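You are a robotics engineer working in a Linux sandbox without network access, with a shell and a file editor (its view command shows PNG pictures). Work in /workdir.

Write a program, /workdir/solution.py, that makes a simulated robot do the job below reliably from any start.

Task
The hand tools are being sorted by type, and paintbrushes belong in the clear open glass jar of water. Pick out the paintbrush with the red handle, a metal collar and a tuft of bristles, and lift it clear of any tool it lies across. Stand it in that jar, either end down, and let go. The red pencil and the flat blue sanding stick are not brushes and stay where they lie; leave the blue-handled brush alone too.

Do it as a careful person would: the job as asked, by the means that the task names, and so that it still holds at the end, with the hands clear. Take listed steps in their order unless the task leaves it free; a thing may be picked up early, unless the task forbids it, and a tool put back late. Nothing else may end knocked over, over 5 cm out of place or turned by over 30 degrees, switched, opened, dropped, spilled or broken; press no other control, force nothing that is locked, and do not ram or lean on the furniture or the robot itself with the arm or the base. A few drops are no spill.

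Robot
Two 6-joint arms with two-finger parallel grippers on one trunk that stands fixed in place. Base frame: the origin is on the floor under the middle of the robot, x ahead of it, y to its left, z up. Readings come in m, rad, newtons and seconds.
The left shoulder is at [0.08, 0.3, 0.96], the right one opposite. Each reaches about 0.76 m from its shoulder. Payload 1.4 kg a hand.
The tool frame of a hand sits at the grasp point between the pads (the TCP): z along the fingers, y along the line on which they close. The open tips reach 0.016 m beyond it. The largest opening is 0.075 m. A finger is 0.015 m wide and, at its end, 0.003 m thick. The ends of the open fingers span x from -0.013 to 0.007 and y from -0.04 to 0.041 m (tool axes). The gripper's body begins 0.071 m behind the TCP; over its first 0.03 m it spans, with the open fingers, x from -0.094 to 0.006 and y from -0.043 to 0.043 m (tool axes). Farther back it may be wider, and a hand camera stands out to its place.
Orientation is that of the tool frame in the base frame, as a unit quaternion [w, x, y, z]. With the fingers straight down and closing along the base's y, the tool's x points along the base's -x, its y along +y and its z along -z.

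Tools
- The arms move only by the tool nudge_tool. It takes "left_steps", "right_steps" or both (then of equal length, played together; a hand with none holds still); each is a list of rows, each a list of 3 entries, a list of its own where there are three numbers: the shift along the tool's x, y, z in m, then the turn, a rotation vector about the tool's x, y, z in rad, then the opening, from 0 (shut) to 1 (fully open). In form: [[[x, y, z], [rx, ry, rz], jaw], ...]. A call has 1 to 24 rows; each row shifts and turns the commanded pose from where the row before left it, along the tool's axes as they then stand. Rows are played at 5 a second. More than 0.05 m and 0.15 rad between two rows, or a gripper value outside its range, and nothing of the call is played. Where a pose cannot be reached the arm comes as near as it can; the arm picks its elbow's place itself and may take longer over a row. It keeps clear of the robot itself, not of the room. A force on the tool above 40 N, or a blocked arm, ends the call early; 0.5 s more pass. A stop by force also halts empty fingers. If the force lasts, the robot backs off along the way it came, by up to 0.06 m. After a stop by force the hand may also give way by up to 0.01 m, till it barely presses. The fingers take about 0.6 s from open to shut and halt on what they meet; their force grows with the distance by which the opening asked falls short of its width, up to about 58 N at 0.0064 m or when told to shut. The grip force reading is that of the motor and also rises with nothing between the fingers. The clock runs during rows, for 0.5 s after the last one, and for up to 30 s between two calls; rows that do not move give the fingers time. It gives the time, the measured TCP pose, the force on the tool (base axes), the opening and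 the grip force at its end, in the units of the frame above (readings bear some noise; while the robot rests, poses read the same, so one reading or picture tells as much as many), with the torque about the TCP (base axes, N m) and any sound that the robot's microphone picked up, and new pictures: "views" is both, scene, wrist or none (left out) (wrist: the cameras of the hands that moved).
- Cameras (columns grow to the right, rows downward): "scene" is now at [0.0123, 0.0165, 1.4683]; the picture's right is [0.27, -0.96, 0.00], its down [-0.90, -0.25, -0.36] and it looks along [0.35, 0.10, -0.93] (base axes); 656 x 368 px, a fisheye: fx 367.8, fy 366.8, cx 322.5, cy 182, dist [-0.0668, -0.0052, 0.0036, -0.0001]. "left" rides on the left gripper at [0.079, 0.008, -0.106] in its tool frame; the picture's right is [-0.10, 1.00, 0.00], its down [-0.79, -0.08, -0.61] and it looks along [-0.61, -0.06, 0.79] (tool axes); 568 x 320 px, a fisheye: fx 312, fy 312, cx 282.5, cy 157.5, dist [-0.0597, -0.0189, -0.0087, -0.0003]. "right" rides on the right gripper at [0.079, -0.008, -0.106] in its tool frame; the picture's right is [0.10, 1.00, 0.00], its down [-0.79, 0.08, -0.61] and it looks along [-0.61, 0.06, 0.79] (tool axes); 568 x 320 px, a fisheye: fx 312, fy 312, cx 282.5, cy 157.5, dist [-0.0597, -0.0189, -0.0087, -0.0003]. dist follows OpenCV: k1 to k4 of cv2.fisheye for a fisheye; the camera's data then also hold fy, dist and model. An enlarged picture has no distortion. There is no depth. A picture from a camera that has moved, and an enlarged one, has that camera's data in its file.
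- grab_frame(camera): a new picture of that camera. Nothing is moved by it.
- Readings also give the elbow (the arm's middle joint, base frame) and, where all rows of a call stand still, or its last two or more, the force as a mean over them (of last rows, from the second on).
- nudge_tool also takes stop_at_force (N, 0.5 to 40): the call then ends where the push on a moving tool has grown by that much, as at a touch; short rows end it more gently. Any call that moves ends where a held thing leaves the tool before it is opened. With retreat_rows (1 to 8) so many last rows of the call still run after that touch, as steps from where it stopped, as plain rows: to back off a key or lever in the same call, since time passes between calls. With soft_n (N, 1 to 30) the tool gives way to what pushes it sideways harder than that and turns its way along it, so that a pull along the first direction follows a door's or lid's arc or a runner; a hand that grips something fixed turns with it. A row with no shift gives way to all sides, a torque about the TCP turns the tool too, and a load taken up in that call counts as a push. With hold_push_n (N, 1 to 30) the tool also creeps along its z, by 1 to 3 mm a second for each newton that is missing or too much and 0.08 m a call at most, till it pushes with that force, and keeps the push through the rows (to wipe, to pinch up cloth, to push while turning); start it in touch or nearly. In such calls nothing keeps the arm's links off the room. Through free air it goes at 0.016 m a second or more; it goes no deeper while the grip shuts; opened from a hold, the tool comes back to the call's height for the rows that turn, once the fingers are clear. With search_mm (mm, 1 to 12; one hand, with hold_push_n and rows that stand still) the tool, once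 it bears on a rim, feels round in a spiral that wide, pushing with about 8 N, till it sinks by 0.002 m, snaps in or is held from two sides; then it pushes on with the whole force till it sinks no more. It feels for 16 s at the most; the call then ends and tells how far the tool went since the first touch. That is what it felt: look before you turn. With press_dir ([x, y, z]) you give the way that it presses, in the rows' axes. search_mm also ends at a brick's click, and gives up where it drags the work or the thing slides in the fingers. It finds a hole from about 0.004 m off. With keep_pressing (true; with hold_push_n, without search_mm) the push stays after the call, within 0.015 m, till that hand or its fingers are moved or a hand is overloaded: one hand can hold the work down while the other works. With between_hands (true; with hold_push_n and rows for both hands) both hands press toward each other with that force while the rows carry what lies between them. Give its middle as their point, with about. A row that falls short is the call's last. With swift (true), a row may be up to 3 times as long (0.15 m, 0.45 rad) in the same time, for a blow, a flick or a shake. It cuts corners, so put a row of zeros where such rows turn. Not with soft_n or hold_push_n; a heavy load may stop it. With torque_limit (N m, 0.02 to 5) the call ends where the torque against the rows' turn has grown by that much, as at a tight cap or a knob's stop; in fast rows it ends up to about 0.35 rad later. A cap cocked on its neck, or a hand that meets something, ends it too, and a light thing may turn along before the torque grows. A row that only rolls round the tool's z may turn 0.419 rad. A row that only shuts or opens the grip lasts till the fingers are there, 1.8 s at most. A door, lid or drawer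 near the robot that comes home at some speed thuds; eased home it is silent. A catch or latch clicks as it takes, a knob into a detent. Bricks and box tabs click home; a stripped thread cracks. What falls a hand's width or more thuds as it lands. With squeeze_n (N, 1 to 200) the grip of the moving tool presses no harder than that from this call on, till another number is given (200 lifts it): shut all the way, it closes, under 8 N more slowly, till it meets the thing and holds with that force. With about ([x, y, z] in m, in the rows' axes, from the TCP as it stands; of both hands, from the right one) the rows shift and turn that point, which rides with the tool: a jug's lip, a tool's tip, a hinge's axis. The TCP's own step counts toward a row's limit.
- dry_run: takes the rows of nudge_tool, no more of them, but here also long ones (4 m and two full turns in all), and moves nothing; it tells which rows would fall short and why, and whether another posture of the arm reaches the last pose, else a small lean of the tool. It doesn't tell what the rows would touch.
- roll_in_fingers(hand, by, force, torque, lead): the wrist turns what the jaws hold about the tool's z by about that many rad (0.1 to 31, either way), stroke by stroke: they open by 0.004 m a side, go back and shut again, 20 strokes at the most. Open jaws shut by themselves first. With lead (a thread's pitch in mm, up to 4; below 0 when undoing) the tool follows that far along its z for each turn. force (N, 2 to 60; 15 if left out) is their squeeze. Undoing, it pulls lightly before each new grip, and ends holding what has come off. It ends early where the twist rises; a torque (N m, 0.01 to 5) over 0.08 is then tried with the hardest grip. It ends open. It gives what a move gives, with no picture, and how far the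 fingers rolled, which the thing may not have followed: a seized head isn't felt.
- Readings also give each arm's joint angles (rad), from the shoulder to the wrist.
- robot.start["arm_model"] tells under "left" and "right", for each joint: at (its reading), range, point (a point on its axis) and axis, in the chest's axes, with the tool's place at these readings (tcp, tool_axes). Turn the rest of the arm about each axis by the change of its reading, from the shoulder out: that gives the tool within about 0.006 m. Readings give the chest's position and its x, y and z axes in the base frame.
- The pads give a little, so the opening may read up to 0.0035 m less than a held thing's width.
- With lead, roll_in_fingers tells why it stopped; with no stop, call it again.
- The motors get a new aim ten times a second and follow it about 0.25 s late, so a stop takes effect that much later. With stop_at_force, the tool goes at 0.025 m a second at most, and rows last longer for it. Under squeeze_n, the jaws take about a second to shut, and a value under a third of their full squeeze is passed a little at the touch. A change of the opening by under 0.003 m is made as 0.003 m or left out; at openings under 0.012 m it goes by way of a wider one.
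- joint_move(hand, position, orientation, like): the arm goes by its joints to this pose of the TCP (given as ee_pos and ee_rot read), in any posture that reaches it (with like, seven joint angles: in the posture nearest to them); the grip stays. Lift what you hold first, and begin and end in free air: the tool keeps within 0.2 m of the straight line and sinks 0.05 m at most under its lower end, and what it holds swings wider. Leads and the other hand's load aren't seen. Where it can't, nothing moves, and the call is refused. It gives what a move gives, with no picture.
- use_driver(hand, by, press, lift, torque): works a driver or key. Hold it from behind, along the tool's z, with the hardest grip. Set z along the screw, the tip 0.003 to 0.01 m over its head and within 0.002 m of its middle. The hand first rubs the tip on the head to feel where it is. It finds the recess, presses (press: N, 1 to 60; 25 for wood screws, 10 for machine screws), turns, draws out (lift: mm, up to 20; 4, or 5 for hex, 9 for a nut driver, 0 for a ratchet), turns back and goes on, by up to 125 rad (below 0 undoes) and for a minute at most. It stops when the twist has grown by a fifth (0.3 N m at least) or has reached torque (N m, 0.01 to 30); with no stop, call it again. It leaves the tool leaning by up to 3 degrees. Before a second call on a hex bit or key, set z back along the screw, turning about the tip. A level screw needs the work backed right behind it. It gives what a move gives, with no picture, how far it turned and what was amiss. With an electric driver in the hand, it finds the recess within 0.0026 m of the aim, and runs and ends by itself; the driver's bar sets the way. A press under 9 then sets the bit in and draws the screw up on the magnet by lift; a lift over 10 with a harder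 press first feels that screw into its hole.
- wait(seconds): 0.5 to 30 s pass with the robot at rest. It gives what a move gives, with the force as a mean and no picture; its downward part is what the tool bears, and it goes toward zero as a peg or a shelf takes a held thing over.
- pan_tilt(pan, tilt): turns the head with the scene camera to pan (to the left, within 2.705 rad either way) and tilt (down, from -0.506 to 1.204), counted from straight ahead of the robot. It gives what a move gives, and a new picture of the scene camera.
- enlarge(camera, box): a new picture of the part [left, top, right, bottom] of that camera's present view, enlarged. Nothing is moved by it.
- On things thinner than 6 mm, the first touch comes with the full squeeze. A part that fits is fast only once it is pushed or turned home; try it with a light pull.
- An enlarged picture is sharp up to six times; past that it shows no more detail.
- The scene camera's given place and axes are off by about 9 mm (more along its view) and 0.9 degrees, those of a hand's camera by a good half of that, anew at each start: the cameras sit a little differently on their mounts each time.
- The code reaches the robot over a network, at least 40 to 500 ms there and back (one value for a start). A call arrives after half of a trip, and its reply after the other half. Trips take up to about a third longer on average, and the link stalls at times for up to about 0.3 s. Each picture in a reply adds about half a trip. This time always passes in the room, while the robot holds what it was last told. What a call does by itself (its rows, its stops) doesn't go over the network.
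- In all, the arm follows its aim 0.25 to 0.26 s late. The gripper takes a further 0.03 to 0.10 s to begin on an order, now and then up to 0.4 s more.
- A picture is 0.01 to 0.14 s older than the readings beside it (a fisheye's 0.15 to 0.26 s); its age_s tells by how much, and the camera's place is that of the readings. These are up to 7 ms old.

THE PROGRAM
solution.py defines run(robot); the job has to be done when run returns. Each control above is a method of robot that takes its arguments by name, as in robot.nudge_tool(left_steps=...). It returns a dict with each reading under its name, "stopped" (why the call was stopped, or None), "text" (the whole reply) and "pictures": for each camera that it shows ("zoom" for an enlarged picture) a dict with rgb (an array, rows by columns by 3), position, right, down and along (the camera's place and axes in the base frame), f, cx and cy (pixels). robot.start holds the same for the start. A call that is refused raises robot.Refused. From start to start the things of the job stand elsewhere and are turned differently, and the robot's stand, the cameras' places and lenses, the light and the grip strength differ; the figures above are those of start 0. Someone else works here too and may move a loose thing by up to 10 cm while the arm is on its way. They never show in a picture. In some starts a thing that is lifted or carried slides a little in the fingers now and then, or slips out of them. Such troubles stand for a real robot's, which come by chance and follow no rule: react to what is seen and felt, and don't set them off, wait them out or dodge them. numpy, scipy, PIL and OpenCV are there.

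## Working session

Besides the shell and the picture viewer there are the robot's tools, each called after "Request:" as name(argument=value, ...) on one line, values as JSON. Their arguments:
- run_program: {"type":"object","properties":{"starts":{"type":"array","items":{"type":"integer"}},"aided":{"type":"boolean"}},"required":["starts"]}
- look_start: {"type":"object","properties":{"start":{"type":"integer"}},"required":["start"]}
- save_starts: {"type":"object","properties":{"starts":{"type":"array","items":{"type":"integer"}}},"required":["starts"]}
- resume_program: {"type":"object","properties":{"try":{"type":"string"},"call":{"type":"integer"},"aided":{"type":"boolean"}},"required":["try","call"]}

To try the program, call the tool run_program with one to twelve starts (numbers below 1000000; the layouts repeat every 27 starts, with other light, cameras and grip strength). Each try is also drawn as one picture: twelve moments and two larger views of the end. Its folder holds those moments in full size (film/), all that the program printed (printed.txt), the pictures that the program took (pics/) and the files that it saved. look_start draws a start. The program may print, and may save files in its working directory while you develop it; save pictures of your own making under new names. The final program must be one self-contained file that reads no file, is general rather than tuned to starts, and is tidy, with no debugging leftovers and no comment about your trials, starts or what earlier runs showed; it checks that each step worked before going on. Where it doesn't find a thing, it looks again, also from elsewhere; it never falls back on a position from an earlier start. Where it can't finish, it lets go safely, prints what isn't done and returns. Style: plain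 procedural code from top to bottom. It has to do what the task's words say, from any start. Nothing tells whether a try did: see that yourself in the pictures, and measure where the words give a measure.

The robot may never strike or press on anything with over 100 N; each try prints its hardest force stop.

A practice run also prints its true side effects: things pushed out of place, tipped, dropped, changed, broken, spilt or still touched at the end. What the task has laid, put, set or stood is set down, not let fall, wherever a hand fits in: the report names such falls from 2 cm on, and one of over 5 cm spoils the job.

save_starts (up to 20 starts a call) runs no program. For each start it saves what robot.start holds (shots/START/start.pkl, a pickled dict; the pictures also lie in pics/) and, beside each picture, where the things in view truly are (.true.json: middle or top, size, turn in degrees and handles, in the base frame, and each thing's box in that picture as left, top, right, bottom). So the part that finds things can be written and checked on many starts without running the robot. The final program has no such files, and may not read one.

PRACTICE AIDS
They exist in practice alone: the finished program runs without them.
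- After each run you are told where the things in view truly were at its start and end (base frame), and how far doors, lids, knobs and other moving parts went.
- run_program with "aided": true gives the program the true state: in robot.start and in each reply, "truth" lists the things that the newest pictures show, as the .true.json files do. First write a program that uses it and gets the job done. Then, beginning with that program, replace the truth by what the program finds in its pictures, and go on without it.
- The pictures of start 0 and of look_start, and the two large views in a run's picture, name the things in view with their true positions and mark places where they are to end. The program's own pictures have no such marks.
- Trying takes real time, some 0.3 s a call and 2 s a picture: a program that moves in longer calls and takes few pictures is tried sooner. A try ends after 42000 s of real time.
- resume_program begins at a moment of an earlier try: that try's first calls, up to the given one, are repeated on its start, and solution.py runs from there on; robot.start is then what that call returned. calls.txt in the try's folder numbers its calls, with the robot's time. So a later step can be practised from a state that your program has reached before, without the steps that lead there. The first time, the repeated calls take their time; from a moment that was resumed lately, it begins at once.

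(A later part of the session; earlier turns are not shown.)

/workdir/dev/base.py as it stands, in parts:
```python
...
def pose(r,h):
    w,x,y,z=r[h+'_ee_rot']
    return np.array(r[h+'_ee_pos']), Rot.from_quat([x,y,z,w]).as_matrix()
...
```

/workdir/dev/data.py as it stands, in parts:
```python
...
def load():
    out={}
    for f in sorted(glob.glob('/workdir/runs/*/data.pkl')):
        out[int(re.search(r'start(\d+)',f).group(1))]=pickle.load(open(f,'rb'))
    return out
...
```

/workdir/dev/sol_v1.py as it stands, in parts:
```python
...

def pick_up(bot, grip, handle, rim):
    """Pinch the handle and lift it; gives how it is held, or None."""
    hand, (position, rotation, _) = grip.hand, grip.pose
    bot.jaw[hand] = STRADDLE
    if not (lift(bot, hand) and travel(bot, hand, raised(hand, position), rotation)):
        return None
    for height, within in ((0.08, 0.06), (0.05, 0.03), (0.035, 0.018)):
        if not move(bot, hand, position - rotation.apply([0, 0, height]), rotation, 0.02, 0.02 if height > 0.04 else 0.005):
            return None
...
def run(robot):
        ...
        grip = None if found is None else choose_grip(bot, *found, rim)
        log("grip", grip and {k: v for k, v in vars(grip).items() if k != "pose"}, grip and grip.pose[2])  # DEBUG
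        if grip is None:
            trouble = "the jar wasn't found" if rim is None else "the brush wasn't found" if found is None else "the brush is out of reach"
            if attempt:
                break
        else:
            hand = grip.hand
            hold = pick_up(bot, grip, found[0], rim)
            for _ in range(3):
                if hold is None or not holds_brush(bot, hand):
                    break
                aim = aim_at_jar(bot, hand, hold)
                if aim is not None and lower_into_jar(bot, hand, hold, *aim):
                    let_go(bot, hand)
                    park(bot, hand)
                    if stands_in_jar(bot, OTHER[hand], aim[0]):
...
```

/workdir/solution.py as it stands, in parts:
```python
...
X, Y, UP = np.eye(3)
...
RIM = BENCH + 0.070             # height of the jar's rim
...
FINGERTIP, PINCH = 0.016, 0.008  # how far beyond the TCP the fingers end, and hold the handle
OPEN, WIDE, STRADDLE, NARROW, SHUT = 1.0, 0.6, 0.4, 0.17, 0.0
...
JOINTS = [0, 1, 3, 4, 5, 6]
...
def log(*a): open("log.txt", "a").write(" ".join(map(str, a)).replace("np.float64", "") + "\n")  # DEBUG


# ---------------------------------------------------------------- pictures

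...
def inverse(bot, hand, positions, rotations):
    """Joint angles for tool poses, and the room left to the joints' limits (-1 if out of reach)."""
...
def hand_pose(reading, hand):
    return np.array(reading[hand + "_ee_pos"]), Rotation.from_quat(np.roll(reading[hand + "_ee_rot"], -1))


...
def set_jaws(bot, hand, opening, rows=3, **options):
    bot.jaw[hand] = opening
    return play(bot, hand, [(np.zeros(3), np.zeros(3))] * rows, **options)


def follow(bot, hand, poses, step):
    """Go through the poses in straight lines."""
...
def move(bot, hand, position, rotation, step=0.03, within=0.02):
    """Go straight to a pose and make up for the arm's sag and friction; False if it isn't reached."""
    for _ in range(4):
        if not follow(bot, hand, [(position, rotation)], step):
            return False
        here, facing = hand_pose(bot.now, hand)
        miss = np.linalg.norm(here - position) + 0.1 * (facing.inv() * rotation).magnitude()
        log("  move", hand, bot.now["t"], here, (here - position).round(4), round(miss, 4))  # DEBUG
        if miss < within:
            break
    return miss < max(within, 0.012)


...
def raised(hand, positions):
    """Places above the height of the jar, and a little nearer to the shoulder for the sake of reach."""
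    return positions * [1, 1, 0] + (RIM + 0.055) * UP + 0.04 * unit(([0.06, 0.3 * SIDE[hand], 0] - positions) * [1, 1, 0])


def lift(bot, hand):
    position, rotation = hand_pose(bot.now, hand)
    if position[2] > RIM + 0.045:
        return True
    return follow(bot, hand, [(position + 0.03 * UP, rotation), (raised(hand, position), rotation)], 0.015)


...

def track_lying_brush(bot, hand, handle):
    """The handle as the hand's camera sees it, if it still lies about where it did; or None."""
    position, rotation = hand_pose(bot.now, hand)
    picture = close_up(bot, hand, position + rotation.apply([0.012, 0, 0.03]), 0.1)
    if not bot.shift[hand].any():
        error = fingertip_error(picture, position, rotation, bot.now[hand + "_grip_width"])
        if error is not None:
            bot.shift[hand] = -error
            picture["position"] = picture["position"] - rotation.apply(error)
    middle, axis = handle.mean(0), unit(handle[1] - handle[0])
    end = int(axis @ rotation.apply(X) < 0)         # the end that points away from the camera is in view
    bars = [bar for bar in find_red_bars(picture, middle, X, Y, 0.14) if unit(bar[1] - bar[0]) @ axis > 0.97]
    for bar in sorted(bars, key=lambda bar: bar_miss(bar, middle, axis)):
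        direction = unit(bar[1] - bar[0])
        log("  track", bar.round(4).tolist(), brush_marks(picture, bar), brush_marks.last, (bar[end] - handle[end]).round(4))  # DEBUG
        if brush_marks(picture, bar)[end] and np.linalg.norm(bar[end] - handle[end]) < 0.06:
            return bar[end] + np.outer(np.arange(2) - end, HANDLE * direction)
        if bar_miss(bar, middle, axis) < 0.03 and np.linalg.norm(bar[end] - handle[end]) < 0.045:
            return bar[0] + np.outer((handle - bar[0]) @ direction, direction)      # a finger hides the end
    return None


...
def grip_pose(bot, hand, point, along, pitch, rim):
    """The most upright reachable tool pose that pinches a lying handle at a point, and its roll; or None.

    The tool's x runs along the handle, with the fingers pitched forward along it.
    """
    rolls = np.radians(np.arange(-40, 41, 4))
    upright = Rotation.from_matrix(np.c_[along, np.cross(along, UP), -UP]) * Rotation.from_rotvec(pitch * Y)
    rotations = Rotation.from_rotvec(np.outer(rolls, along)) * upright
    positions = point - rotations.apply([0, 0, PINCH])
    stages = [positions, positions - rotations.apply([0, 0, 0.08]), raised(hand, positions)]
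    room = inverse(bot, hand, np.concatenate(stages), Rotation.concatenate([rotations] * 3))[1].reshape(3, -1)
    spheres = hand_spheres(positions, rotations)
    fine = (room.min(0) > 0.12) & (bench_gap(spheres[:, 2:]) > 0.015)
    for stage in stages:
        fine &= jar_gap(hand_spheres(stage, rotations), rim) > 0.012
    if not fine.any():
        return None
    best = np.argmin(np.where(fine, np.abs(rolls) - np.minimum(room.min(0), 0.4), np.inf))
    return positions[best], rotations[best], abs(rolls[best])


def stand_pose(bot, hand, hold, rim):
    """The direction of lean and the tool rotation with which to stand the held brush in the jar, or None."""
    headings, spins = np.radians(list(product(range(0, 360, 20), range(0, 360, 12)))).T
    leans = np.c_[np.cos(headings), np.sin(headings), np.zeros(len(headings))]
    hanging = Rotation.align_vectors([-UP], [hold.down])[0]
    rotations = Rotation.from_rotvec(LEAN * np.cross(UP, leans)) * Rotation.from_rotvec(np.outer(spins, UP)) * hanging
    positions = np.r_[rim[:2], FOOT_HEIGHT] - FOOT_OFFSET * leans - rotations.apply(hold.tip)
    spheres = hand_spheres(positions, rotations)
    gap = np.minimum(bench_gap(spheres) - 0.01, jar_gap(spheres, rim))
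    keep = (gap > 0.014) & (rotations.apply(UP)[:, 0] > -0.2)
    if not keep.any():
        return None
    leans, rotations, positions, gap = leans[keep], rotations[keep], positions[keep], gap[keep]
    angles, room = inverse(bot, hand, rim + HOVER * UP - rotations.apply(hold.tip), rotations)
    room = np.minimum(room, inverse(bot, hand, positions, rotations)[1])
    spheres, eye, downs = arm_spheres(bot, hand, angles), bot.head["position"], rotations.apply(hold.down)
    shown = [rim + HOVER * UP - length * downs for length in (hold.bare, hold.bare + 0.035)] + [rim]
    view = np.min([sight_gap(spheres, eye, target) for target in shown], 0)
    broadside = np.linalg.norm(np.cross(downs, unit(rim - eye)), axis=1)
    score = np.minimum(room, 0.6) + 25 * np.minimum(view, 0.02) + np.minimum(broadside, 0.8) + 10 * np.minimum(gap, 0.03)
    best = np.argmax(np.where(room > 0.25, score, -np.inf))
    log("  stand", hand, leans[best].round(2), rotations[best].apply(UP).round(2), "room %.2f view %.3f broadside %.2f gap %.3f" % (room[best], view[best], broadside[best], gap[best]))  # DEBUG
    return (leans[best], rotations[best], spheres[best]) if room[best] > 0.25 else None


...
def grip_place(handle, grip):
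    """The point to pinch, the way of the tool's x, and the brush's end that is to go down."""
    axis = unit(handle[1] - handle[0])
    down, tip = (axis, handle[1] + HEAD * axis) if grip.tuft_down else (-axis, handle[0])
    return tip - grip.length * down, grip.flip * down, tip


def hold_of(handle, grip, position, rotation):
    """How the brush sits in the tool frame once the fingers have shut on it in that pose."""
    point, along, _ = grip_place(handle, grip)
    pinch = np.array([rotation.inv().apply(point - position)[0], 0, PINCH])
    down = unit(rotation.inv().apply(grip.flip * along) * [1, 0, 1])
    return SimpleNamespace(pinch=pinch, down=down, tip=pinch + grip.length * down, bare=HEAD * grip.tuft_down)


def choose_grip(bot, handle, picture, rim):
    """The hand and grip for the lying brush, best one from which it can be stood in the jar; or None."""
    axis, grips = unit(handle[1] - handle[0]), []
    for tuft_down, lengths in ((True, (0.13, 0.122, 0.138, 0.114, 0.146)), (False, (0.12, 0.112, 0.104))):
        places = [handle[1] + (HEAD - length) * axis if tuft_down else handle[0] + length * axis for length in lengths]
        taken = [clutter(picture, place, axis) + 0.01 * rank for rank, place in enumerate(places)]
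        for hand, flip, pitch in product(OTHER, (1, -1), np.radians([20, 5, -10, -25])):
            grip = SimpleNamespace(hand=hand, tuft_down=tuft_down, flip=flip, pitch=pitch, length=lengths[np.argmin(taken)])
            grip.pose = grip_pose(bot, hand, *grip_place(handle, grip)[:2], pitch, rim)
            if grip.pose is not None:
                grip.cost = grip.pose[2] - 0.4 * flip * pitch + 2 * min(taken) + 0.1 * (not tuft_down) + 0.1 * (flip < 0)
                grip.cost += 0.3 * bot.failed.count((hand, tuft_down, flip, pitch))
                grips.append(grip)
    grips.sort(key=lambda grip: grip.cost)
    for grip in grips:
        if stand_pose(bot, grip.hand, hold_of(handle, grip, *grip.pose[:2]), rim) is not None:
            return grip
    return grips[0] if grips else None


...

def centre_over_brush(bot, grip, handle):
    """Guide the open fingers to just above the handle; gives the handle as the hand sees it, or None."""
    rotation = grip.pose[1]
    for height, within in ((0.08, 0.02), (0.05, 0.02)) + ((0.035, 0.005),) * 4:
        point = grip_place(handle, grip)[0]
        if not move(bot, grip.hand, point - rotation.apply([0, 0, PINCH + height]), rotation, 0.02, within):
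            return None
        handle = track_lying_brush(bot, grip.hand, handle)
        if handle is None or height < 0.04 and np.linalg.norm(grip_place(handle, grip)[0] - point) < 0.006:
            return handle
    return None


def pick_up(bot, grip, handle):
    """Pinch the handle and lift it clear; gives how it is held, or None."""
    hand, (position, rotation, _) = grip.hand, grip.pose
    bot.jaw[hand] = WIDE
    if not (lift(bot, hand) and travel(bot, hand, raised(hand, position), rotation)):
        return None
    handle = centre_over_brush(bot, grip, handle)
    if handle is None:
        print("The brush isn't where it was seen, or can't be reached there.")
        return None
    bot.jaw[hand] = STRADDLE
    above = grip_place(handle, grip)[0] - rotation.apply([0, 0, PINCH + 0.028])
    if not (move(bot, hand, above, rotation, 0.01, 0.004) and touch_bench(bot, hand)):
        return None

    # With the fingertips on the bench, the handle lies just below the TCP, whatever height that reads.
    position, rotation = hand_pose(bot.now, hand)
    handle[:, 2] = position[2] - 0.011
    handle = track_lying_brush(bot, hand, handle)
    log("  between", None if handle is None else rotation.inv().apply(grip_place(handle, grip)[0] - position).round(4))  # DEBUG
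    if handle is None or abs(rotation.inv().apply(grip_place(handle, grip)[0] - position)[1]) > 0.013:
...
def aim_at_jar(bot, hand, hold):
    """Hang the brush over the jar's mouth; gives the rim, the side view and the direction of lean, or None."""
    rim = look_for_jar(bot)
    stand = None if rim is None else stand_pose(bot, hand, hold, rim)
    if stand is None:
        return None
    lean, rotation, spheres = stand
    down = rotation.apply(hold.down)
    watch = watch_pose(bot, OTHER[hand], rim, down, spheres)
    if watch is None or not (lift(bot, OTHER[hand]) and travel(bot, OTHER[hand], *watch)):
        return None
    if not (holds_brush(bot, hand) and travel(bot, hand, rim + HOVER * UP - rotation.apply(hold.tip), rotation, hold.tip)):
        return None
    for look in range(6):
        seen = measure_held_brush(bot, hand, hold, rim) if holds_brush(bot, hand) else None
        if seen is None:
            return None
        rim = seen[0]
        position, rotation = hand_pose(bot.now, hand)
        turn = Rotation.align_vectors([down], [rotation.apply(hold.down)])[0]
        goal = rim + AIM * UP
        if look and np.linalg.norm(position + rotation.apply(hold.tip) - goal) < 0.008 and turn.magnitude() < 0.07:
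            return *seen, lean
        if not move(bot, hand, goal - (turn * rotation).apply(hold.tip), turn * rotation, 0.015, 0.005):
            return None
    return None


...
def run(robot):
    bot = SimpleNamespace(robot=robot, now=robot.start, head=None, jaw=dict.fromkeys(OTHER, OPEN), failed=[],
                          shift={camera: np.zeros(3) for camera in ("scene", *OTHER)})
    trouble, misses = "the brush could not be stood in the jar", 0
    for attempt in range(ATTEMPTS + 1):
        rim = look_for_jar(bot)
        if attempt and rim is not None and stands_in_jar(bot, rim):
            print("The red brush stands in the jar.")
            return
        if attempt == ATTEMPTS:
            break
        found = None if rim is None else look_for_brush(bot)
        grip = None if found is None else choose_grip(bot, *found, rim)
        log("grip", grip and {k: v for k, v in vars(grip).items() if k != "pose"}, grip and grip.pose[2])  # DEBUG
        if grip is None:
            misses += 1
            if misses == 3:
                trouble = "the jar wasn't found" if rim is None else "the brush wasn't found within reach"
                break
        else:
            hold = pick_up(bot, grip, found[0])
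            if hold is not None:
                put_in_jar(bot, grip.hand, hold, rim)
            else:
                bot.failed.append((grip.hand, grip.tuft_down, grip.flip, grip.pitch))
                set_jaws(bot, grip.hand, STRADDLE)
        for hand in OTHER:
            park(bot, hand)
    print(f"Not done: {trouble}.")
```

Request:
run_program(starts=[57,41], aided=true)

```text
start 57: the program ran to its end; ended at 71 s after 54 calls; force stops 0; side effects: none; picture: runs/010_start57/film.png
truly, at the start (base frame, m): red paintbrush middle [0.62, 0.098, 0.809], turned -90.0 degrees; rinse jar middle [0.506, -0.091, 0.836], turned 151.0 degrees; pencil middle [0.51, 0.12, 0.804], turned -80.0 degrees; sanding stick middle [0.62, 0.1, 0.803], turned -20.0 degrees
truly, at the end (base frame, m): red paintbrush middle [0.528, -0.082, 0.873], turned -162.0 degrees; rinse jar middle [0.506, -0.091, 0.836], turned 151.0 degrees; pencil middle [0.51, 0.12, 0.804], turned -80.0 degrees
The red brush stands in the jar.

start 41: the program ran to its end; ended at 70 s after 57 calls; force stops 0; side effects: none; picture: runs/010_start41/film.png
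truly, at the start (base frame, m): red paintbrush middle [0.57, 0.098, 0.809], turned -90.0 degrees; rinse jar middle [0.594, -0.176, 0.836], turned -103.0 degrees; pencil middle [0.46, 0.12, 0.804], turned -80.0 degrees; sanding stick middle [0.57, 0.1, 0.803], turned -20.0 degrees; lilac tape piece middle [0.812, -0.281, 0.807], its own corners [[0.79, -0.264, 0.813], [0.791, -0.3, 0.812], [0.836, -0.298, 0.806], [0.834, -0.262, 0.806]], 100% lying open; lilac tape piece middle [0.813, -0.33, 0.807], its own corners [[0.793, -0.31, 0.812], [0.79, -0.346, 0.813], [0.835, -0.35, 0.806], [0.837, -0.314, 0.806]], 100% lying open; lilac tape piece middle [0.811, -0.378, 0.807], its own corners [[0.789, -0.361, 0.813], [0.79, -0.397, 0.813], [0.835, -0.395, 0.806], [0.833, -0.359, 0.806]], 100% lying open
truly, at the end (base frame, m): red paintbrush middle [0.608, -0.156, 0.873], turned -121.0 degrees; rinse jar middle [0.594, -0.176, 0.836], turned -103.0 degrees; pencil middle [0.46, 0.12, 0.804], turned -80.0 degrees; sanding stick middle [0.57, 0.1, 0.803], turned -20.0 degrees
truly, parts that move: airbrush power button slides from 0 (shut) to 2 (open) mm: -0 at the start, -0 to -0 on the way, -0 at the end; airbrush trigger slides from 0 (shut) to 4 (open) mm: -0 at the start, -0 to -0 on the way, -0 at the end; tweezers leg turns from 4 (shut) to 0 (open) degrees: 4.2 at the start, 4.2 to 4.2 on the way, 4.2 at the end
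The red brush stands in the jar.
```

```bash
cd /workdir; cat > dev/moves.py <<'E'
import sys,pickle; sys.path.insert(0,'/workdir')
from solution import *
np.set_printoptions(precision=1,suppress=True,linewidth=200,sign=' ',floatmode='fixed')
def calls(d):
    f=open(d+'/moves.pkl','rb'); out=[]
    while True:
        try: out.append(pickle.load(f))
        except EOFError: return out
if __name__=='__main__':
  st=pickle.load(open('/workdir/shots/0/start.pkl','rb')); bot=SimpleNamespace(robot=SimpleNamespace(start=st))
  for d in sys.argv[1:]:
    prev=None
    for hand,rows,opt,r in calls(d):
        if hand!='left': continue
        p,R=hand_pose(r,hand); q=np.array(r['left_joint angles'])[JOINTS]
        if prev is not None:
            cp,cR=prev[:2]
            for s,t,j in rows: cp=cp+cR.apply(s); cR=cR*Rotation.from_rotvec(t)
            qq=inverse(bot,hand,np.array([prev[0],cp]),Rotation.concatenate([prev[1],cR]))[0]
            print('%5.1f'%r['t'],len(rows),list(opt),'cmd',(cp-prev[0])*1000,'got',(p-prev[0])*1000,'dq cmd',np.degrees(qq[1]-qq[0]),'got',np.degrees(q-prev[2]))
        prev=p,R,q
E
python3 dev/moves.py runs/010_start57 runs/010_start41 | sed 's/  */ /g' | cut -c1-170
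```

```text
 10.7 21 [] cmd [ 204.5 -145.8 0.5] got [ 204.6 -143.3 5.7] dq cmd [ 5.5 31.4 -42.8 0.5 -19.3 97.9] got [ 5.2 30.4 -42.1 0.0 -18.9 97.4]
 12.0 3 [] cmd [ 27.1 13.5 -41.3] got [ 25.1 9.5 -40.4] dq cmd [-1.9 10.5 -9.8 0.8 -0.6 -1.5] got [-1.3 9.6 -8.5 0.0 -0.3 -0.7]
 13.4 2 [] cmd [ 27.3 -4.4 -28.8] got [ 29.3 -3.8 -31.4] dq cmd [ 0.2 15.0 -22.5 7.5 -0.2 -0.2] got [ 0.1 17.2 -26.4 9.4 0.0 -0.1]
 14.7 1 [] cmd [ 0.9 -6.1 -11.4] got [ -1.0 -2.7 -19.1] dq cmd [ 0.6 -1.4 5.5 -4.5 -0.1 0.6] got [ 0.2 0.6 3.2 -3.0 -0.6 0.2]
 15.5 1 [] cmd [ 1.9 -3.4 7.7] got [ 0.6 -5.2 6.4] dq cmd [ 0.4 -1.6 1.4 -1.1 0.4 0.4] got [ 0.5 -2.3 3.4 -2.2 0.1 0.3]
 17.2 1 [] cmd [-0.6 -2.3 -5.2] got [-1.6 -1.7 -6.6] dq cmd [ 0.4 -1.0 3.0 -2.2 0.4 0.5] got [ 0.2 -0.8 3.2 -2.3 0.0 0.1]
 20.3 12 ['hold_push_n'] cmd [ 0.0 0.0 0.0] got [ 7.9 -13.5 -18.5] dq cmd [ 0.0 -0.0 0.0 -0.0 0.0 -0.0] got [ 1.4 2.3 -0.3 -3.9 0.3 1.4]
 22.0 5 ['hold_push_n'] cmd [ 0.0 0.0 0.0] got [ 0.9 -0.2 -0.7] dq cmd [ 0.0 0.0 0.0 0.0 0.0 0.0] got [ 0.0 1.1 -2.0 1.0 0.0 0.1]
 23.8 3 [] cmd [ 0.0 0.0 0.0] got [ 4.0 -3.1 -0.8] dq cmd [ 0.0 0.0 0.0 0.0 0.0 0.0] got [ 0.3 0.0 0.4 -1.5 0.2 0.3]
 25.7 6 ['hold_push_n'] cmd [ 0.0 0.0 0.0] got [ 0.0 -0.3 -0.4] dq cmd [ 0.0 0.0 0.0 0.0 0.0 0.0] got [ 0.0 0.6 -1.1 0.6 -0.1 0.1]
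 27.2 3 [] cmd [ 0.0 0.0 0.0] got [ 0.1 -0.7 -0.7] dq cmd [-0.0 0.0 -0.0 0.0 0.0 0.0] got [ 0.0 0.2 -0.3 0.0 -0.2 0.0]
 29.7 9 [] cmd [-38.4 11.1 107.0] got [-37.0 5.8 82.2] dq cmd [ -0.7 -19.7 14.0 6.0 -0.2 -0.8] got [ -0.1 -17.6 15.7 3.5 0.1 -0.1]
 40.0 20 [] cmd [ -47.4 -201.8 143.2] got [ -47.0 -200.0 139.6] dq cmd [ 19.2 -16.4 13.4 -44.5 -21.7 -91.1] got [ 19.2 -15.9 12.4 -42.8 -20.8 -91.2]
 42.2 2 [] cmd [ -2.7 -6.6 -27.9] got [ -2.3 -7.8 -27.4] dq cmd [ 1.6 -6.2 21.5 -24.3 4.6 0.5] got [ 1.5 -5.7 20.8 -24.1 3.4 0.3]
 45.1 5 [] cmd [ -6.4 -3.6 -37.6] got [ -6.7 -2.9 -30.1] dq cmd [ 0.7 1.1 7.0 -8.3 0.7 0.3] got [ 0.7 0.1 7.6 -8.7 0.9 0.2]
 46.0 1 [] cmd [ 0.3 -0.7 -7.5] got [-0.3 -0.1 -1.0] dq cmd [-0.0 1.0 -0.4 0.4 -0.3 -0.0] got [ 0.1 0.1 0.0 0.0 0.0 -0.1]
 46.9 1 [] cmd [ 0.6 -0.6 -6.5] got [-0.2 -0.5 -7.4] dq cmd [-0.0 0.9 -0.5 0.4 -0.2 0.2] got [ 0.0 0.7 0.0 0.0 0.0 0.2]
 48.9 5 [] cmd [ -7.7 -3.1 -35.1] got [ -6.3 -3.3 -31.8] dq cmd [ 0.8 1.8 5.6 -7.6 0.7 0.4] got [ 0.6 1.8 4.7 -6.6 0.3 0.2]
 50.3 2 [] cmd [ -1.4 0.2 -11.3] got [ -0.8 -1.0 -10.6] dq cmd [ 0.1 0.7 1.6 -2.3 0.3 0.1] got [ 0.2 1.0 1.1 -2.2 0.2 0.1]
 52.4 3 [] cmd [ 0.0 0.0 0.0] got [ 0.4 0.1 -0.5] dq cmd [ 0.0 0.0 0.0 0.0 0.0 0.0] got [ 0.0 0.0 0.0 0.0 0.3 0.1]
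 53.9 3 [] cmd [ 0.0 0.0 0.0] got [ 0.1 -0.3 -0.2] dq cmd [ 0.0 0.0 0.0 0.0 0.0 0.0] got [ 0.1 0.1 0.0 -0.2 0.1 0.1]
 56.1 8 [] cmd [-27.2 60.5 72.2] got [-29.3 58.8 55.1] dq cmd [ -5.3 -16.5 8.1 10.0 -4.8 -2.6] got [ -4.9 -15.3 9.4 9.0 -4.1 -2.3]
 60.6 19 [] cmd [-158.4 435.4 -15.9] got [-154.8 433.4 -16.0] dq cmd [-44.6 -8.6 -10.9 83.8 38.7 -26.6] got [-44.5 -8.2 -11.6 83.9 37.7 -26.6]
 9.6 21 [] cmd [ 167.1 -133.3 1.2] got [ 167.6 -130.2 8.0] dq cmd [ 4.4 24.9 -32.0 0.6 -19.2 96.4] got [ 4.2 23.5 -31.2 -0.1 -18.9 96.3]
 10.8 3 [] cmd [ 32.3 13.0 -42.3] got [ 33.2 10.6 -42.1] dq cmd [ -2.0 11.8 -11.1 1.3 -0.6 -2.3] got [ -1.7 12.0 -11.4 1.4 -0.7 -2.0]
 12.0 2 [] cmd [ 15.3 -18.8 -28.3] got [ 14.6 -16.3 -28.4] dq cmd [ 2.1 6.1 -5.0 -1.9 0.3 2.1] got [ 1.7 6.2 -5.1 -1.7 0.0 1.5]
 13.1 1 [] cmd [ 0.3 -9.3 -14.0] got [ 2.1 -11.7 -11.8] dq cmd [ 1.1 0.6 1.9 -3.0 0.4 1.4] got [ 1.4 0.7 1.3 -2.9 0.4 1.7]
 14.6 1 [] cmd [-4.1 -0.4 -8.8] got [ -7.9 0.2 -19.7] dq cmd [ 0.1 -0.7 3.3 -2.4 -0.0 0.1] got [ 0.0 0.4 3.5 -2.3 -0.1 0.0]
 15.6 2 [] cmd [ 3.8 -0.6 10.9] got [ 0.1 0.3 3.2] dq cmd [ 0.0 -1.0 -0.5 0.1 0.1 0.0] got [ 0.0 -0.3 -0.1 0.2 0.1 0.0]
 16.4 1 [] cmd [ 3.7 -0.9 7.7] got [ 5.4 -1.0 11.7] dq cmd [ 0.1 -0.6 -0.5 0.0 0.1 0.2] got [ 0.0 -1.0 -0.7 0.1 0.0 0.4]
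 17.2 1 [] cmd [-1.7 0.1 -4.0] got [ 0.6 -0.6 -2.0] dq cmd [-0.0 0.2 0.5 -0.3 -0.1 -0.3] got [ 0.1 0.0 0.5 -0.8 0.0 0.0]
 20.2 12 ['hold_push_n'] cmd [ 0.0 0.0 0.0] got [ 5.7 -12.4 -16.7] dq cmd [ 0.0 0.0 0.0 0.0 0.0 0.0] got [ 1.3 1.5 1.4 -4.8 0.0 1.0]
 21.8 5 ['hold_push_n'] cmd [ 0.0 0.0 0.0] got [-0.1 -0.1 -0.9] dq cmd [ 0.0 -0.0 0.0 -0.0 0.0 0.0] got [ 0.0 0.0 0.1 -0.2 0.0 0.1]
 23.4 3 [] cmd [ 0.0 0.0 0.0] got [-0.8 -0.4 -0.1] dq cmd [-0.0 0.0 0.0 -0.0 0.0 0.0] got [ 0.0 0.4 -0.6 0.8 -0.1 -0.1]
 25.2 6 ['hold_push_n'] cmd [ 0.0 0.0 0.0] got [ 0.1 -0.2 -0.2] dq cmd [ 0.0 0.0 0.0 0.0 0.0 0.0] got [ 0.0 0.0 -0.1 0.0 0.0 0.0]
 26.6 3 [] cmd [ 0.0 0.0 0.0] got [ 2.1 -0.9 0.0] dq cmd [ 0.0 0.0 -0.0 0.0 0.0 0.0] got [ 0.1 0.1 0.0 -0.6 -0.2 0.0]
 29.0 9 [] cmd [-38.1 12.2 100.2] got [-37.6 4.9 77.2] dq cmd [ -0.9 -15.9 6.1 10.1 -0.1 -0.9] got [ 0.0 -13.4 6.7 8.2 0.1 0.0]
 39.9 24 [] cmd [ 70.5 -197.2 94.5] got [ 68.8 -191.2 101.0] dq cmd [ 17.5 3.8 -9.2 -49.6 -4.1 -60.1] got [ 17.2 2.2 -8.1 -48.9 -3.3 -60.2]
 41.3 4 [] cmd [ 0.2 -57.0 48.2] got [ -0.3 -56.7 48.6] dq cmd [ 5.0 1.2 -2.9 -14.0 -1.1 -17.4] got [ 5.0 1.2 -2.8 -14.0 -1.2 -17.3]
 43.0 2 [] cmd [ -8.6 -13.1 -16.5] got [ -7.3 -15.7 -32.8] dq cmd [ 3.0 -3.4 14.0 -16.1 6.9 -3.0] got [ 3.0 -1.8 13.9 -16.6 6.5 -3.1]
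 44.0 2 [] cmd [-1.3 2.6 16.3] got [-1.6 1.0 19.3] dq cmd [-0.0 -1.7 0.2 0.6 0.6 0.2] got [ 0.1 -1.7 0.0 0.2 0.3 0.0]
 46.5 6 [] cmd [ -3.1 -7.8 -40.6] got [ -2.7 -5.6 -18.5] dq cmd [ 0.9 2.8 4.5 -7.3 0.9 0.1] got [ 0.7 1.1 4.0 -6.8 0.7 0.0]
 47.7 3 [] cmd [ -0.4 -2.2 -22.1] got [ -0.3 -2.1 -24.7] dq cmd [ 0.2 1.7 0.4 -0.5 0.1 0.0] got [ 0.3 1.8 0.8 -0.8 0.5 0.1]
 49.5 5 [] cmd [ -4.6 -7.9 -33.4] got [ -4.1 -7.6 -32.8] dq cmd [ 0.9 3.0 2.4 -5.6 0.5 0.1] got [ 0.8 2.9 2.4 -5.4 0.7 0.0]
 50.7 2 [] cmd [-0.5 -0.3 -8.6] got [-0.6 0.2 -8.5] dq cmd [ 0.0 0.8 0.6 -1.5 -0.0 0.1] got [ 0.1 0.7 0.8 -1.5 0.0 0.0]
 52.4 3 [] cmd [ 0.0 0.0 0.0] got [-0.4 -0.1 -0.3] dq cmd [ 0.0 0.0 0.0 0.0 0.0 0.0] got [-0.1 0.0 0.0 0.0 -0.3 -0.1]
 54.0 3 [] cmd [ 0.0 0.0 0.0] got [ 0.0 0.0 -0.1] dq cmd [ 0.0 0.0 0.0 0.0 0.0 0.0] got [ 0.0 0.0 0.0 0.0 0.1 0.0]
 56.2 8 [] cmd [-44.5 53.6 57.0] got [-45.2 52.5 35.8] dq cmd [ -2.3 -19.5 20.5 -1.0 -2.3 -0.2] got [ -2.1 -17.6 21.2 -1.7 -2.0 -0.1]
 61.4 23 [] cmd [-208.4 506.2 -19.0] got [-204.0 503.1 -18.9] dq cmd [-52.9 -19.4 -6.6 108.2 17.6 -38.3] got [-52.7 -19.0 -7.2 108.2 16.4 -38.1]
```

```bash
cd /workdir; cp solution.py dev/main.py; cat > dev/ed.py <<'E'
F='/workdir/dev/main.py'
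s=open(F).read()
def rep(a,b,n=1):
    global s
    assert s.count(a)>=1,a
    s=s.replace(a,b) if n==0 else s.replace(a,b,n)
def between(a,b,new):
    global s
    i=s.index(a); j=s.index(b,i) if b else len(s)
    s=s[:i]+new+s[j:]
def save(): open(F,'w').write(s)
E
cat > dev/build.sh <<'E'
#!/bin/bash
cd /workdir
if [ "$1" = final ]; then grep -v '# DEBUG' dev/main.py > solution.py
elif [ -n "$1" ]; then cat dev/main.py dev/harness.py > solution.py; echo "MODES = $1" >> solution.py
else cp dev/main.py solution.py; fi
python3 -c "import solution"
E
chmod +x dev/build.sh
cd dev; python3 - <<'E'
from ed import *
rep("np.abs(rolls) - np.minimum(room.min(0), 0.4), np.inf","np.abs(rolls) - np.minimum(room.min(0), 0.7), np.inf")
rep("(RIM + 0.055) * UP","(RIM + 0.08) * UP")
rep("position[2] > RIM + 0.045","position[2] > RIM + 0.05")
rep("""    for _ in range(4):
        if not follow(bot, hand, [(position, rotation)], step):""","""    for _ in range(6):
        if not follow(bot, hand, [(position, rotation)], step):""")
rep("return miss < max(within, 0.012)","return miss < 0.02")
rep("def track_lying_brush(bot, hand, handle):","def track_lying_brush(bot, grip, handle):")
rep('''if it still lies about where it did; or None."""
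''','''if it still lies about where it did; or None."""
    hand, end = grip.hand, int(not grip.tuft_down)      # the end nearer to the fingers is the one in view
''')
rep("""    end = int(axis @ rotation.apply(X) < 0)         # the end that points away from the camera is in view
""","")
rep("track_lying_brush(bot, grip.hand, handle)","track_lying_brush(bot, grip, handle)")
rep("track_lying_brush(bot, hand, handle)","track_lying_brush(bot, grip, handle)")
rep('''"""The direction of lean and the tool rotation with which to stand the held brush in the jar, or None."""''','''"""How best to stand the held brush in the jar (direction of lean, tool rotation, arm, score), or None."""''')
rep("return (leans[best], rotations[best], spheres[best]) if room[best] > 0.25 else None","return (leans[best], rotations[best], spheres[best], score[best]) if room[best] > 0.25 else None")
rep("lean, rotation, spheres = stand","lean, rotation, spheres, _ = stand")
rep("grip.cost += 0.3 * bot.failed","grip.cost += 0.15 * bot.failed")
between("    grips.sort(key=lambda grip: grip.cost)","# ------",'''    best, lowest = None, np.inf
    for grip in sorted(grips, key=lambda grip: grip.cost):
        if grip.cost < lowest:
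            stand = stand_pose(bot, grip.hand, hold_of(handle, grip, *grip.pose[:2]), rim)
            cost = grip.cost + (2 if stand is None else max(0, 2 - stand[3]))
            if cost < lowest:
                best, lowest = grip, cost
    return best


''')
between("def centre_over_brush","def pick_up",'''def centre_over_brush(bot, grip, handle, rim):
    """Guide the open fingers to just above the handle; gives the handle as the hand sees it, or None."""
    for look, (height, within) in enumerate([(0.08, 0.02), (0.05, 0.02)] + [(0.035, 0.006)] * 4):
        point, rotation = grip_place(handle, grip)[0], grip.pose[1]
        if not move(bot, grip.hand, point - rotation.apply([0, 0, PINCH + height]), rotation, 0.02, within):
            return None
        handle = track_lying_brush(bot, grip, handle)
        if handle is None or look > 1 and np.linalg.norm(grip_place(handle, grip)[0] - point) < 0.006:
            return handle
        if look == 0:       # later on the hand keeps its orientation, as turning it takes up play in the wrist
            grip.pose = grip_pose(bot, grip.hand, *grip_place(handle, grip)[:2], grip.pitch, rim) or grip.pose
    return None


''')
rep("def pick_up(bot, grip, handle):","def pick_up(bot, grip, handle, rim):")
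rep("centre_over_brush(bot, grip, handle)\n","centre_over_brush(bot, grip, handle, rim)\n")
rep("pick_up(bot, grip, found[0])","pick_up(bot, grip, found[0], rim)")
rep("""    bot.jaw[hand] = STRADDLE
    above =""","""    bot.jaw[hand], rotation = STRADDLE, grip.pose[1]
    above =""")
rep("move(bot, hand, above, rotation, 0.01, 0.004)","move(bot, hand, above, rotation, 0.01, 0.005)")
save()
E
cat > harness.py <<'E'


# practice harness: fakes troubles to exercise the recovery paths
import zlib
_run, _travel, _lift, _lower, _jar, _brush, _measure, _aim = run, travel, lift, lower_into_jar, look_for_jar, look_for_brush, measure_held_brush, aim_at_jar
H = SimpleNamespace(mode=None, done=False, n=0)

def _drop(bot, hand):
    H.done = True
    set_jaws(bot, hand, 0.35); set_jaws(bot, hand, SHUT, 6)
    log("FAKE drop", bot.now[hand + "_grip_width"])

def run(robot):
    seed = zlib.crc32(robot.start["pictures"]["scene"]["rgb"][::40, ::40].tobytes())
    jar = [t for t in robot.start["truth"] if t["name"] == "rinse jar"]
    H.rng = np.random.default_rng(seed); H.mode = MODES[seed % len(MODES)]; H.done = False; H.n = 0
    print("MODE", H.mode); log("MODE", H.mode)
    _run(robot)

def travel(bot, hand, position, rotation, tip=None):
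    if tip is not None and not H.done and H.mode in ("lift", "carry"):
        if H.mode == "carry":
            p, R = hand_pose(bot.now, hand); f = H.rng.uniform(0.25, 0.8)
            _travel(bot, hand, p + f * (position - p), R * Rotation.from_rotvec(f * (R.inv() * rotation).as_rotvec()), tip)
        _drop(bot, hand)
    return _travel(bot, hand, position, rotation, tip)

def measure_held_brush(bot, hand, hold, rim):
    r = _measure(bot, hand, hold, rim)
    if H.mode == "hover" and not H.done: _drop(bot, hand)
    return r

def lower_into_jar(bot, hand, *a):
    if H.mode == "lower" and not H.done: _drop(bot, hand)
    return _lower(bot, hand, *a)

def aim_at_jar(bot, hand, hold):
    if H.mode == "lay" and H.n < 3:
        H.n += 1; return None
    return _aim(bot, hand, hold)

def _off():
    a = H.rng.uniform(0, 6.28); return H.rng.uniform(0.04, 0.1) * np.array([np.cos(a), np.sin(a), 0])

def look_for_jar(bot):
    r = _jar(bot)
    if H.mode == "jar" and not H.done and SHUT in bot.jaw.values():
        H.done = True; r = r + _off(); log("FAKE jar", r)
    return r

def look_for_brush(bot):
    r = _brush(bot)
    if H.mode == "brush" and not H.done:
        H.done = True; r = r[0] + _off(), r[1]; log("FAKE brush", r[0])
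    return r
E
./build.sh '["lift","carry","carry","hover"]'
```

```text
(no output)
```

Request:
run_program(starts=[60,61,62,63,64,65,66,67], aided=true)

```text
start 60: the program ran to its end; ended at 209 s after 160 calls; force stops 0; side effects: none; picture: runs/011_start60/film.png
truly, at the start (base frame, m): red paintbrush middle [0.57, 0.098, 0.809], turned -90.0 degrees; rinse jar middle [0.553, -0.217, 0.836], turned 176.0 degrees; pencil middle [0.46, 0.12, 0.804], turned -80.0 degrees; sanding stick middle [0.57, 0.1, 0.803], turned -20.0 degrees; lilac tape piece middle [0.812, -0.281, 0.807], its own corners [[0.79, -0.264, 0.813], [0.791, -0.3, 0.812], [0.836, -0.298, 0.806], [0.834, -0.262, 0.806]], 100% lying open; lilac tape piece middle [0.813, -0.33, 0.807], its own corners [[0.793, -0.31, 0.812], [0.79, -0.346, 0.813], [0.835, -0.35, 0.806], [0.837, -0.314, 0.806]], 100% lying open; lilac tape piece middle [0.811, -0.378, 0.807], its own corners [[0.789, -0.361, 0.813], [0.79, -0.397, 0.813], [0.835, -0.395, 0.806], [0.833, -0.359, 0.806]], 100% lying open
truly, at the end (base frame, m): red paintbrush middle [0.539, -0.197, 0.873], turned 124.0 degrees; rinse jar middle [0.553, -0.217, 0.836], turned 176.0 degrees; pencil middle [0.46, 0.12, 0.804], turned -80.0 degrees; sanding stick middle [0.568, 0.103, 0.803], turned -20.0 degrees
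truly, parts that move: airbrush power button slides from 0 (shut) to 2 (open) mm: -0 at the start, -0 to -0 on the way, -0 at the end; tweezers leg turns from 4 (shut) to 0 (open) degrees: 4.2 at the start, 4.2 to 4.2 on the way, 4.2 at the end; airbrush trigger slides from 0 (shut) to 4 (open) mm: -0 at the start, -0 to -0 on the way, -0 at the end
MODE carry
The fingers didn't lift the brush.
The fingers didn't lift the brush.
The brush couldn't be guided into the jar; looking again.
The red brush stands in the jar.

start 61: the program ran to its end; ended at 78 s after 112 calls; force stops 0; side effects: round brush was dropped, not set down; picture: runs/011_start61/film.png
truly, at the start (base frame, m): red paintbrush middle [0.62, 0.148, 0.809], turned -90.0 degrees; rinse jar middle [0.508, 0.01, 0.836], turned -3.0 degrees; pencil middle [0.51, 0.17, 0.804], turned -80.0 degrees; sanding stick middle [0.62, 0.15, 0.803], turned -20.0 degrees
truly, at the end (base frame, m): red paintbrush middle [0.525, 0.053, 0.803], turned 127.0 degrees; rinse jar middle [0.508, 0.01, 0.836], turned -3.0 degrees; pencil middle [0.51, 0.17, 0.804], turned -80.0 degrees; sanding stick middle [0.62, 0.15, 0.803], turned -20.0 degrees
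MODE hover
Not done: the brush wasn't found within reach.

start 62: the program ran to its end; ended at 215 s after 162 calls; force stops 0; side effects: none; picture: runs/011_start62/film.png
truly, at the start (base frame, m): red paintbrush middle [0.57, 0.148, 0.809], turned -90.0 degrees; rinse jar middle [0.551, -0.137, 0.836], turned -157.0 degrees; pencil middle [0.46, 0.17, 0.804], turned -80.0 degrees; sanding stick middle [0.57, 0.15, 0.803], turned -20.0 degrees; lilac tape piece middle [0.811, -0.328, 0.807], its own corners [[0.789, -0.311, 0.813], [0.79, -0.347, 0.813], [0.835, -0.345, 0.806], [0.833, -0.309, 0.806]], 100% lying open; lilac tape piece middle [0.813, -0.28, 0.807], its own corners [[0.793, -0.26, 0.812], [0.79, -0.296, 0.813], [0.835, -0.3, 0.806], [0.837, -0.264, 0.806]], 100% lying open; lilac tape piece middle [0.812, -0.231, 0.807], its own corners [[0.79, -0.214, 0.813], [0.791, -0.25, 0.812], [0.836, -0.248, 0.806], [0.834, -0.212, 0.806]], 100% lying open
truly, at the end (base frame, m): red paintbrush middle [0.556, -0.113, 0.873], turned -111.0 degrees; rinse jar middle [0.551, -0.137, 0.836], turned -157.0 degrees; pencil middle [0.46, 0.17, 0.804], turned -80.0 degrees; sanding stick middle [0.57, 0.15, 0.803], turned -20.0 degrees
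truly, parts that move: airbrush power button slides from 0 (shut) to 2 (open) mm: -0 at the start, -0 to -0 on the way, -0 at the end; airbrush trigger slides from 0 (shut) to 4 (open) mm: -0 at the start, -0 to -0 on the way, -0 at the end; tweezers leg turns from 4 (shut) to 0 (open) degrees: 4.2 at the start, 4.2 to 4.2 on the way, 4.2 at the end
MODE hover
The fingers didn't lift the brush.
The fingers didn't lift the brush.
The fingers didn't lift the brush.
The red brush stands in the jar.

start 63: the program ran to its end; ended at 162 s after 116 calls; force stops 0; side effects: none; picture: runs/011_start63/film.png
truly, at the start (base frame, m): red paintbrush middle [0.57, 0.098, 0.809], turned -90.0 degrees; rinse jar middle [0.474, -0.151, 0.836], turned -132.0 degrees; pencil middle [0.46, 0.12, 0.804], turned -80.0 degrees; sanding stick middle [0.57, 0.1, 0.803], turned -20.0 degrees; lilac tape piece middle [0.812, -0.281, 0.807], its own corners [[0.79, -0.264, 0.813], [0.791, -0.3, 0.812], [0.836, -0.298, 0.806], [0.834, -0.262, 0.806]], 100% lying open; lilac tape piece middle [0.813, -0.33, 0.807], its own corners [[0.793, -0.31, 0.812], [0.79, -0.346, 0.813], [0.835, -0.35, 0.806], [0.837, -0.314, 0.806]], 100% lying open; lilac tape piece middle [0.811, -0.378, 0.807], its own corners [[0.789, -0.361, 0.813], [0.79, -0.397, 0.813], [0.835, -0.395, 0.806], [0.833, -0.359, 0.806]], 100% lying open
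truly, at the end (base frame, m): red paintbrush middle [0.499, -0.153, 0.873], turned -4.0 degrees; rinse jar middle [0.474, -0.151, 0.836], turned -132.0 degrees; pencil middle [0.46, 0.12, 0.804], turned -80.0 degrees; sanding stick middle [0.568, 0.104, 0.803], turned -20.0 degrees
MODE carry
The fingers didn't lift the brush.
The red brush stands in the jar.

start 64: the program ran to its end; ended at 162 s after 120 calls; force stops 0; side effects: none; picture: runs/011_start64/film.png
truly, at the start (base frame, m): red paintbrush middle [0.62, 0.098, 0.809], turned -90.0 degrees; rinse jar middle [0.536, -0.093, 0.836], turned -90.0 degrees; pencil middle [0.51, 0.12, 0.804], turned -80.0 degrees; sanding stick middle [0.62, 0.1, 0.803], turned -20.0 degrees
truly, at the end (base frame, m): red paintbrush middle [0.532, -0.094, 0.873], turned 138.0 degrees; rinse jar middle [0.55, -0.111, 0.836], turned -93.0 degrees; pencil middle [0.51, 0.12, 0.804], turned -80.0 degrees; sanding stick middle [0.62, 0.1, 0.803], turned -20.0 degrees
MODE carry
The fingers didn't lift the brush.
The red brush stands in the jar.

start 65: the program ran to its end; ended at 210 s after 144 calls; force stops 0; side effects: none; picture: runs/011_start65/film.png
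truly, at the start (base frame, m): red paintbrush middle [0.62, 0.098, 0.809], turned -90.0 degrees; rinse jar middle [0.618, -0.084, 0.836], turned -36.0 degrees; pencil middle [0.51, 0.12, 0.804], turned -80.0 degrees; sanding stick middle [0.62, 0.1, 0.803], turned -20.0 degrees
truly, at the end (base frame, m): red paintbrush middle [0.616, -0.06, 0.873], turned -86.0 degrees; rinse jar middle [0.618, -0.084, 0.836], turned -36.0 degrees; pencil middle [0.51, 0.12, 0.804], turned -80.0 degrees
truly, parts that move: tweezers leg turns from 4 (shut) to 0 (open) degrees: 4.2 at the start, 4.2 to 4.2 on the way, 4.2 at the end
MODE lift
The brush couldn't be guided into the jar; looking again.
The red brush stands in the jar.

start 66: the program ran to its end; ended at 74 s after 47 calls; force stops 0; side effects: none; picture: runs/011_start66/film.png
truly, at the start (base frame, m): red paintbrush middle [0.57, 0.098, 0.809], turned -90.0 degrees; rinse jar middle [0.466, -0.135, 0.836], turned 166.0 degrees; pencil middle [0.46, 0.12, 0.804], turned -80.0 degrees; sanding stick middle [0.57, 0.1, 0.803], turned -20.0 degrees; lilac tape piece middle [0.812, -0.281, 0.807], its own corners [[0.79, -0.264, 0.813], [0.791, -0.3, 0.812], [0.836, -0.298, 0.806], [0.834, -0.262, 0.806]], 100% lying open; lilac tape piece middle [0.813, -0.33, 0.807], its own corners [[0.793, -0.31, 0.812], [0.79, -0.346, 0.813], [0.835, -0.35, 0.806], [0.837, -0.314, 0.806]], 100% lying open; lilac tape piece middle [0.811, -0.378, 0.807], its own corners [[0.789, -0.361, 0.813], [0.79, -0.397, 0.813], [0.835, -0.395, 0.806], [0.833, -0.359, 0.806]], 100% lying open
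truly, at the end (base frame, m): red paintbrush middle [0.49, -0.14, 0.873], turned 167.0 degrees; rinse jar middle [0.466, -0.135, 0.836], turned 166.0 degrees; pencil middle [0.46, 0.12, 0.804], turned -80.0 degrees; sanding stick middle [0.57, 0.1, 0.803], turned -20.0 degrees
MODE hover
The red brush stands in the jar.

start 67: the program ran to its end; ended at 95 s after 74 calls; force stops 0; side effects: round brush was dropped, not set down; picture: runs/011_start67/film.png
truly, at the start (base frame, m): red paintbrush middle [0.62, 0.098, 0.809], turned -90.0 degrees; rinse jar middle [0.685, -0.021, 0.836], turned -43.0 degrees; pencil middle [0.51, 0.12, 0.804], turned -80.0 degrees; sanding stick middle [0.62, 0.1, 0.803], turned -20.0 degrees
truly, at the end (base frame, m): red paintbrush middle [0.748, 0.094, 0.805], turned -112.0 degrees; rinse jar middle [0.697, -0.031, 0.836], turned -43.0 degrees; pencil middle [0.51, 0.12, 0.804], turned -80.0 degrees
truly, parts that move: tweezers leg turns from 4 (shut) to 0 (open) degrees: 4.2 at the start, 4.2 to 4.2 on the way, 4.2 at the end; holder arm turns from -100 (shut) to 100 (open) degrees: 0 at the start, 0 to 0 on the way, 0 at the end
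MODE carry
The fingers didn't lift the brush.
Not done: the brush wasn't found within reach.
```

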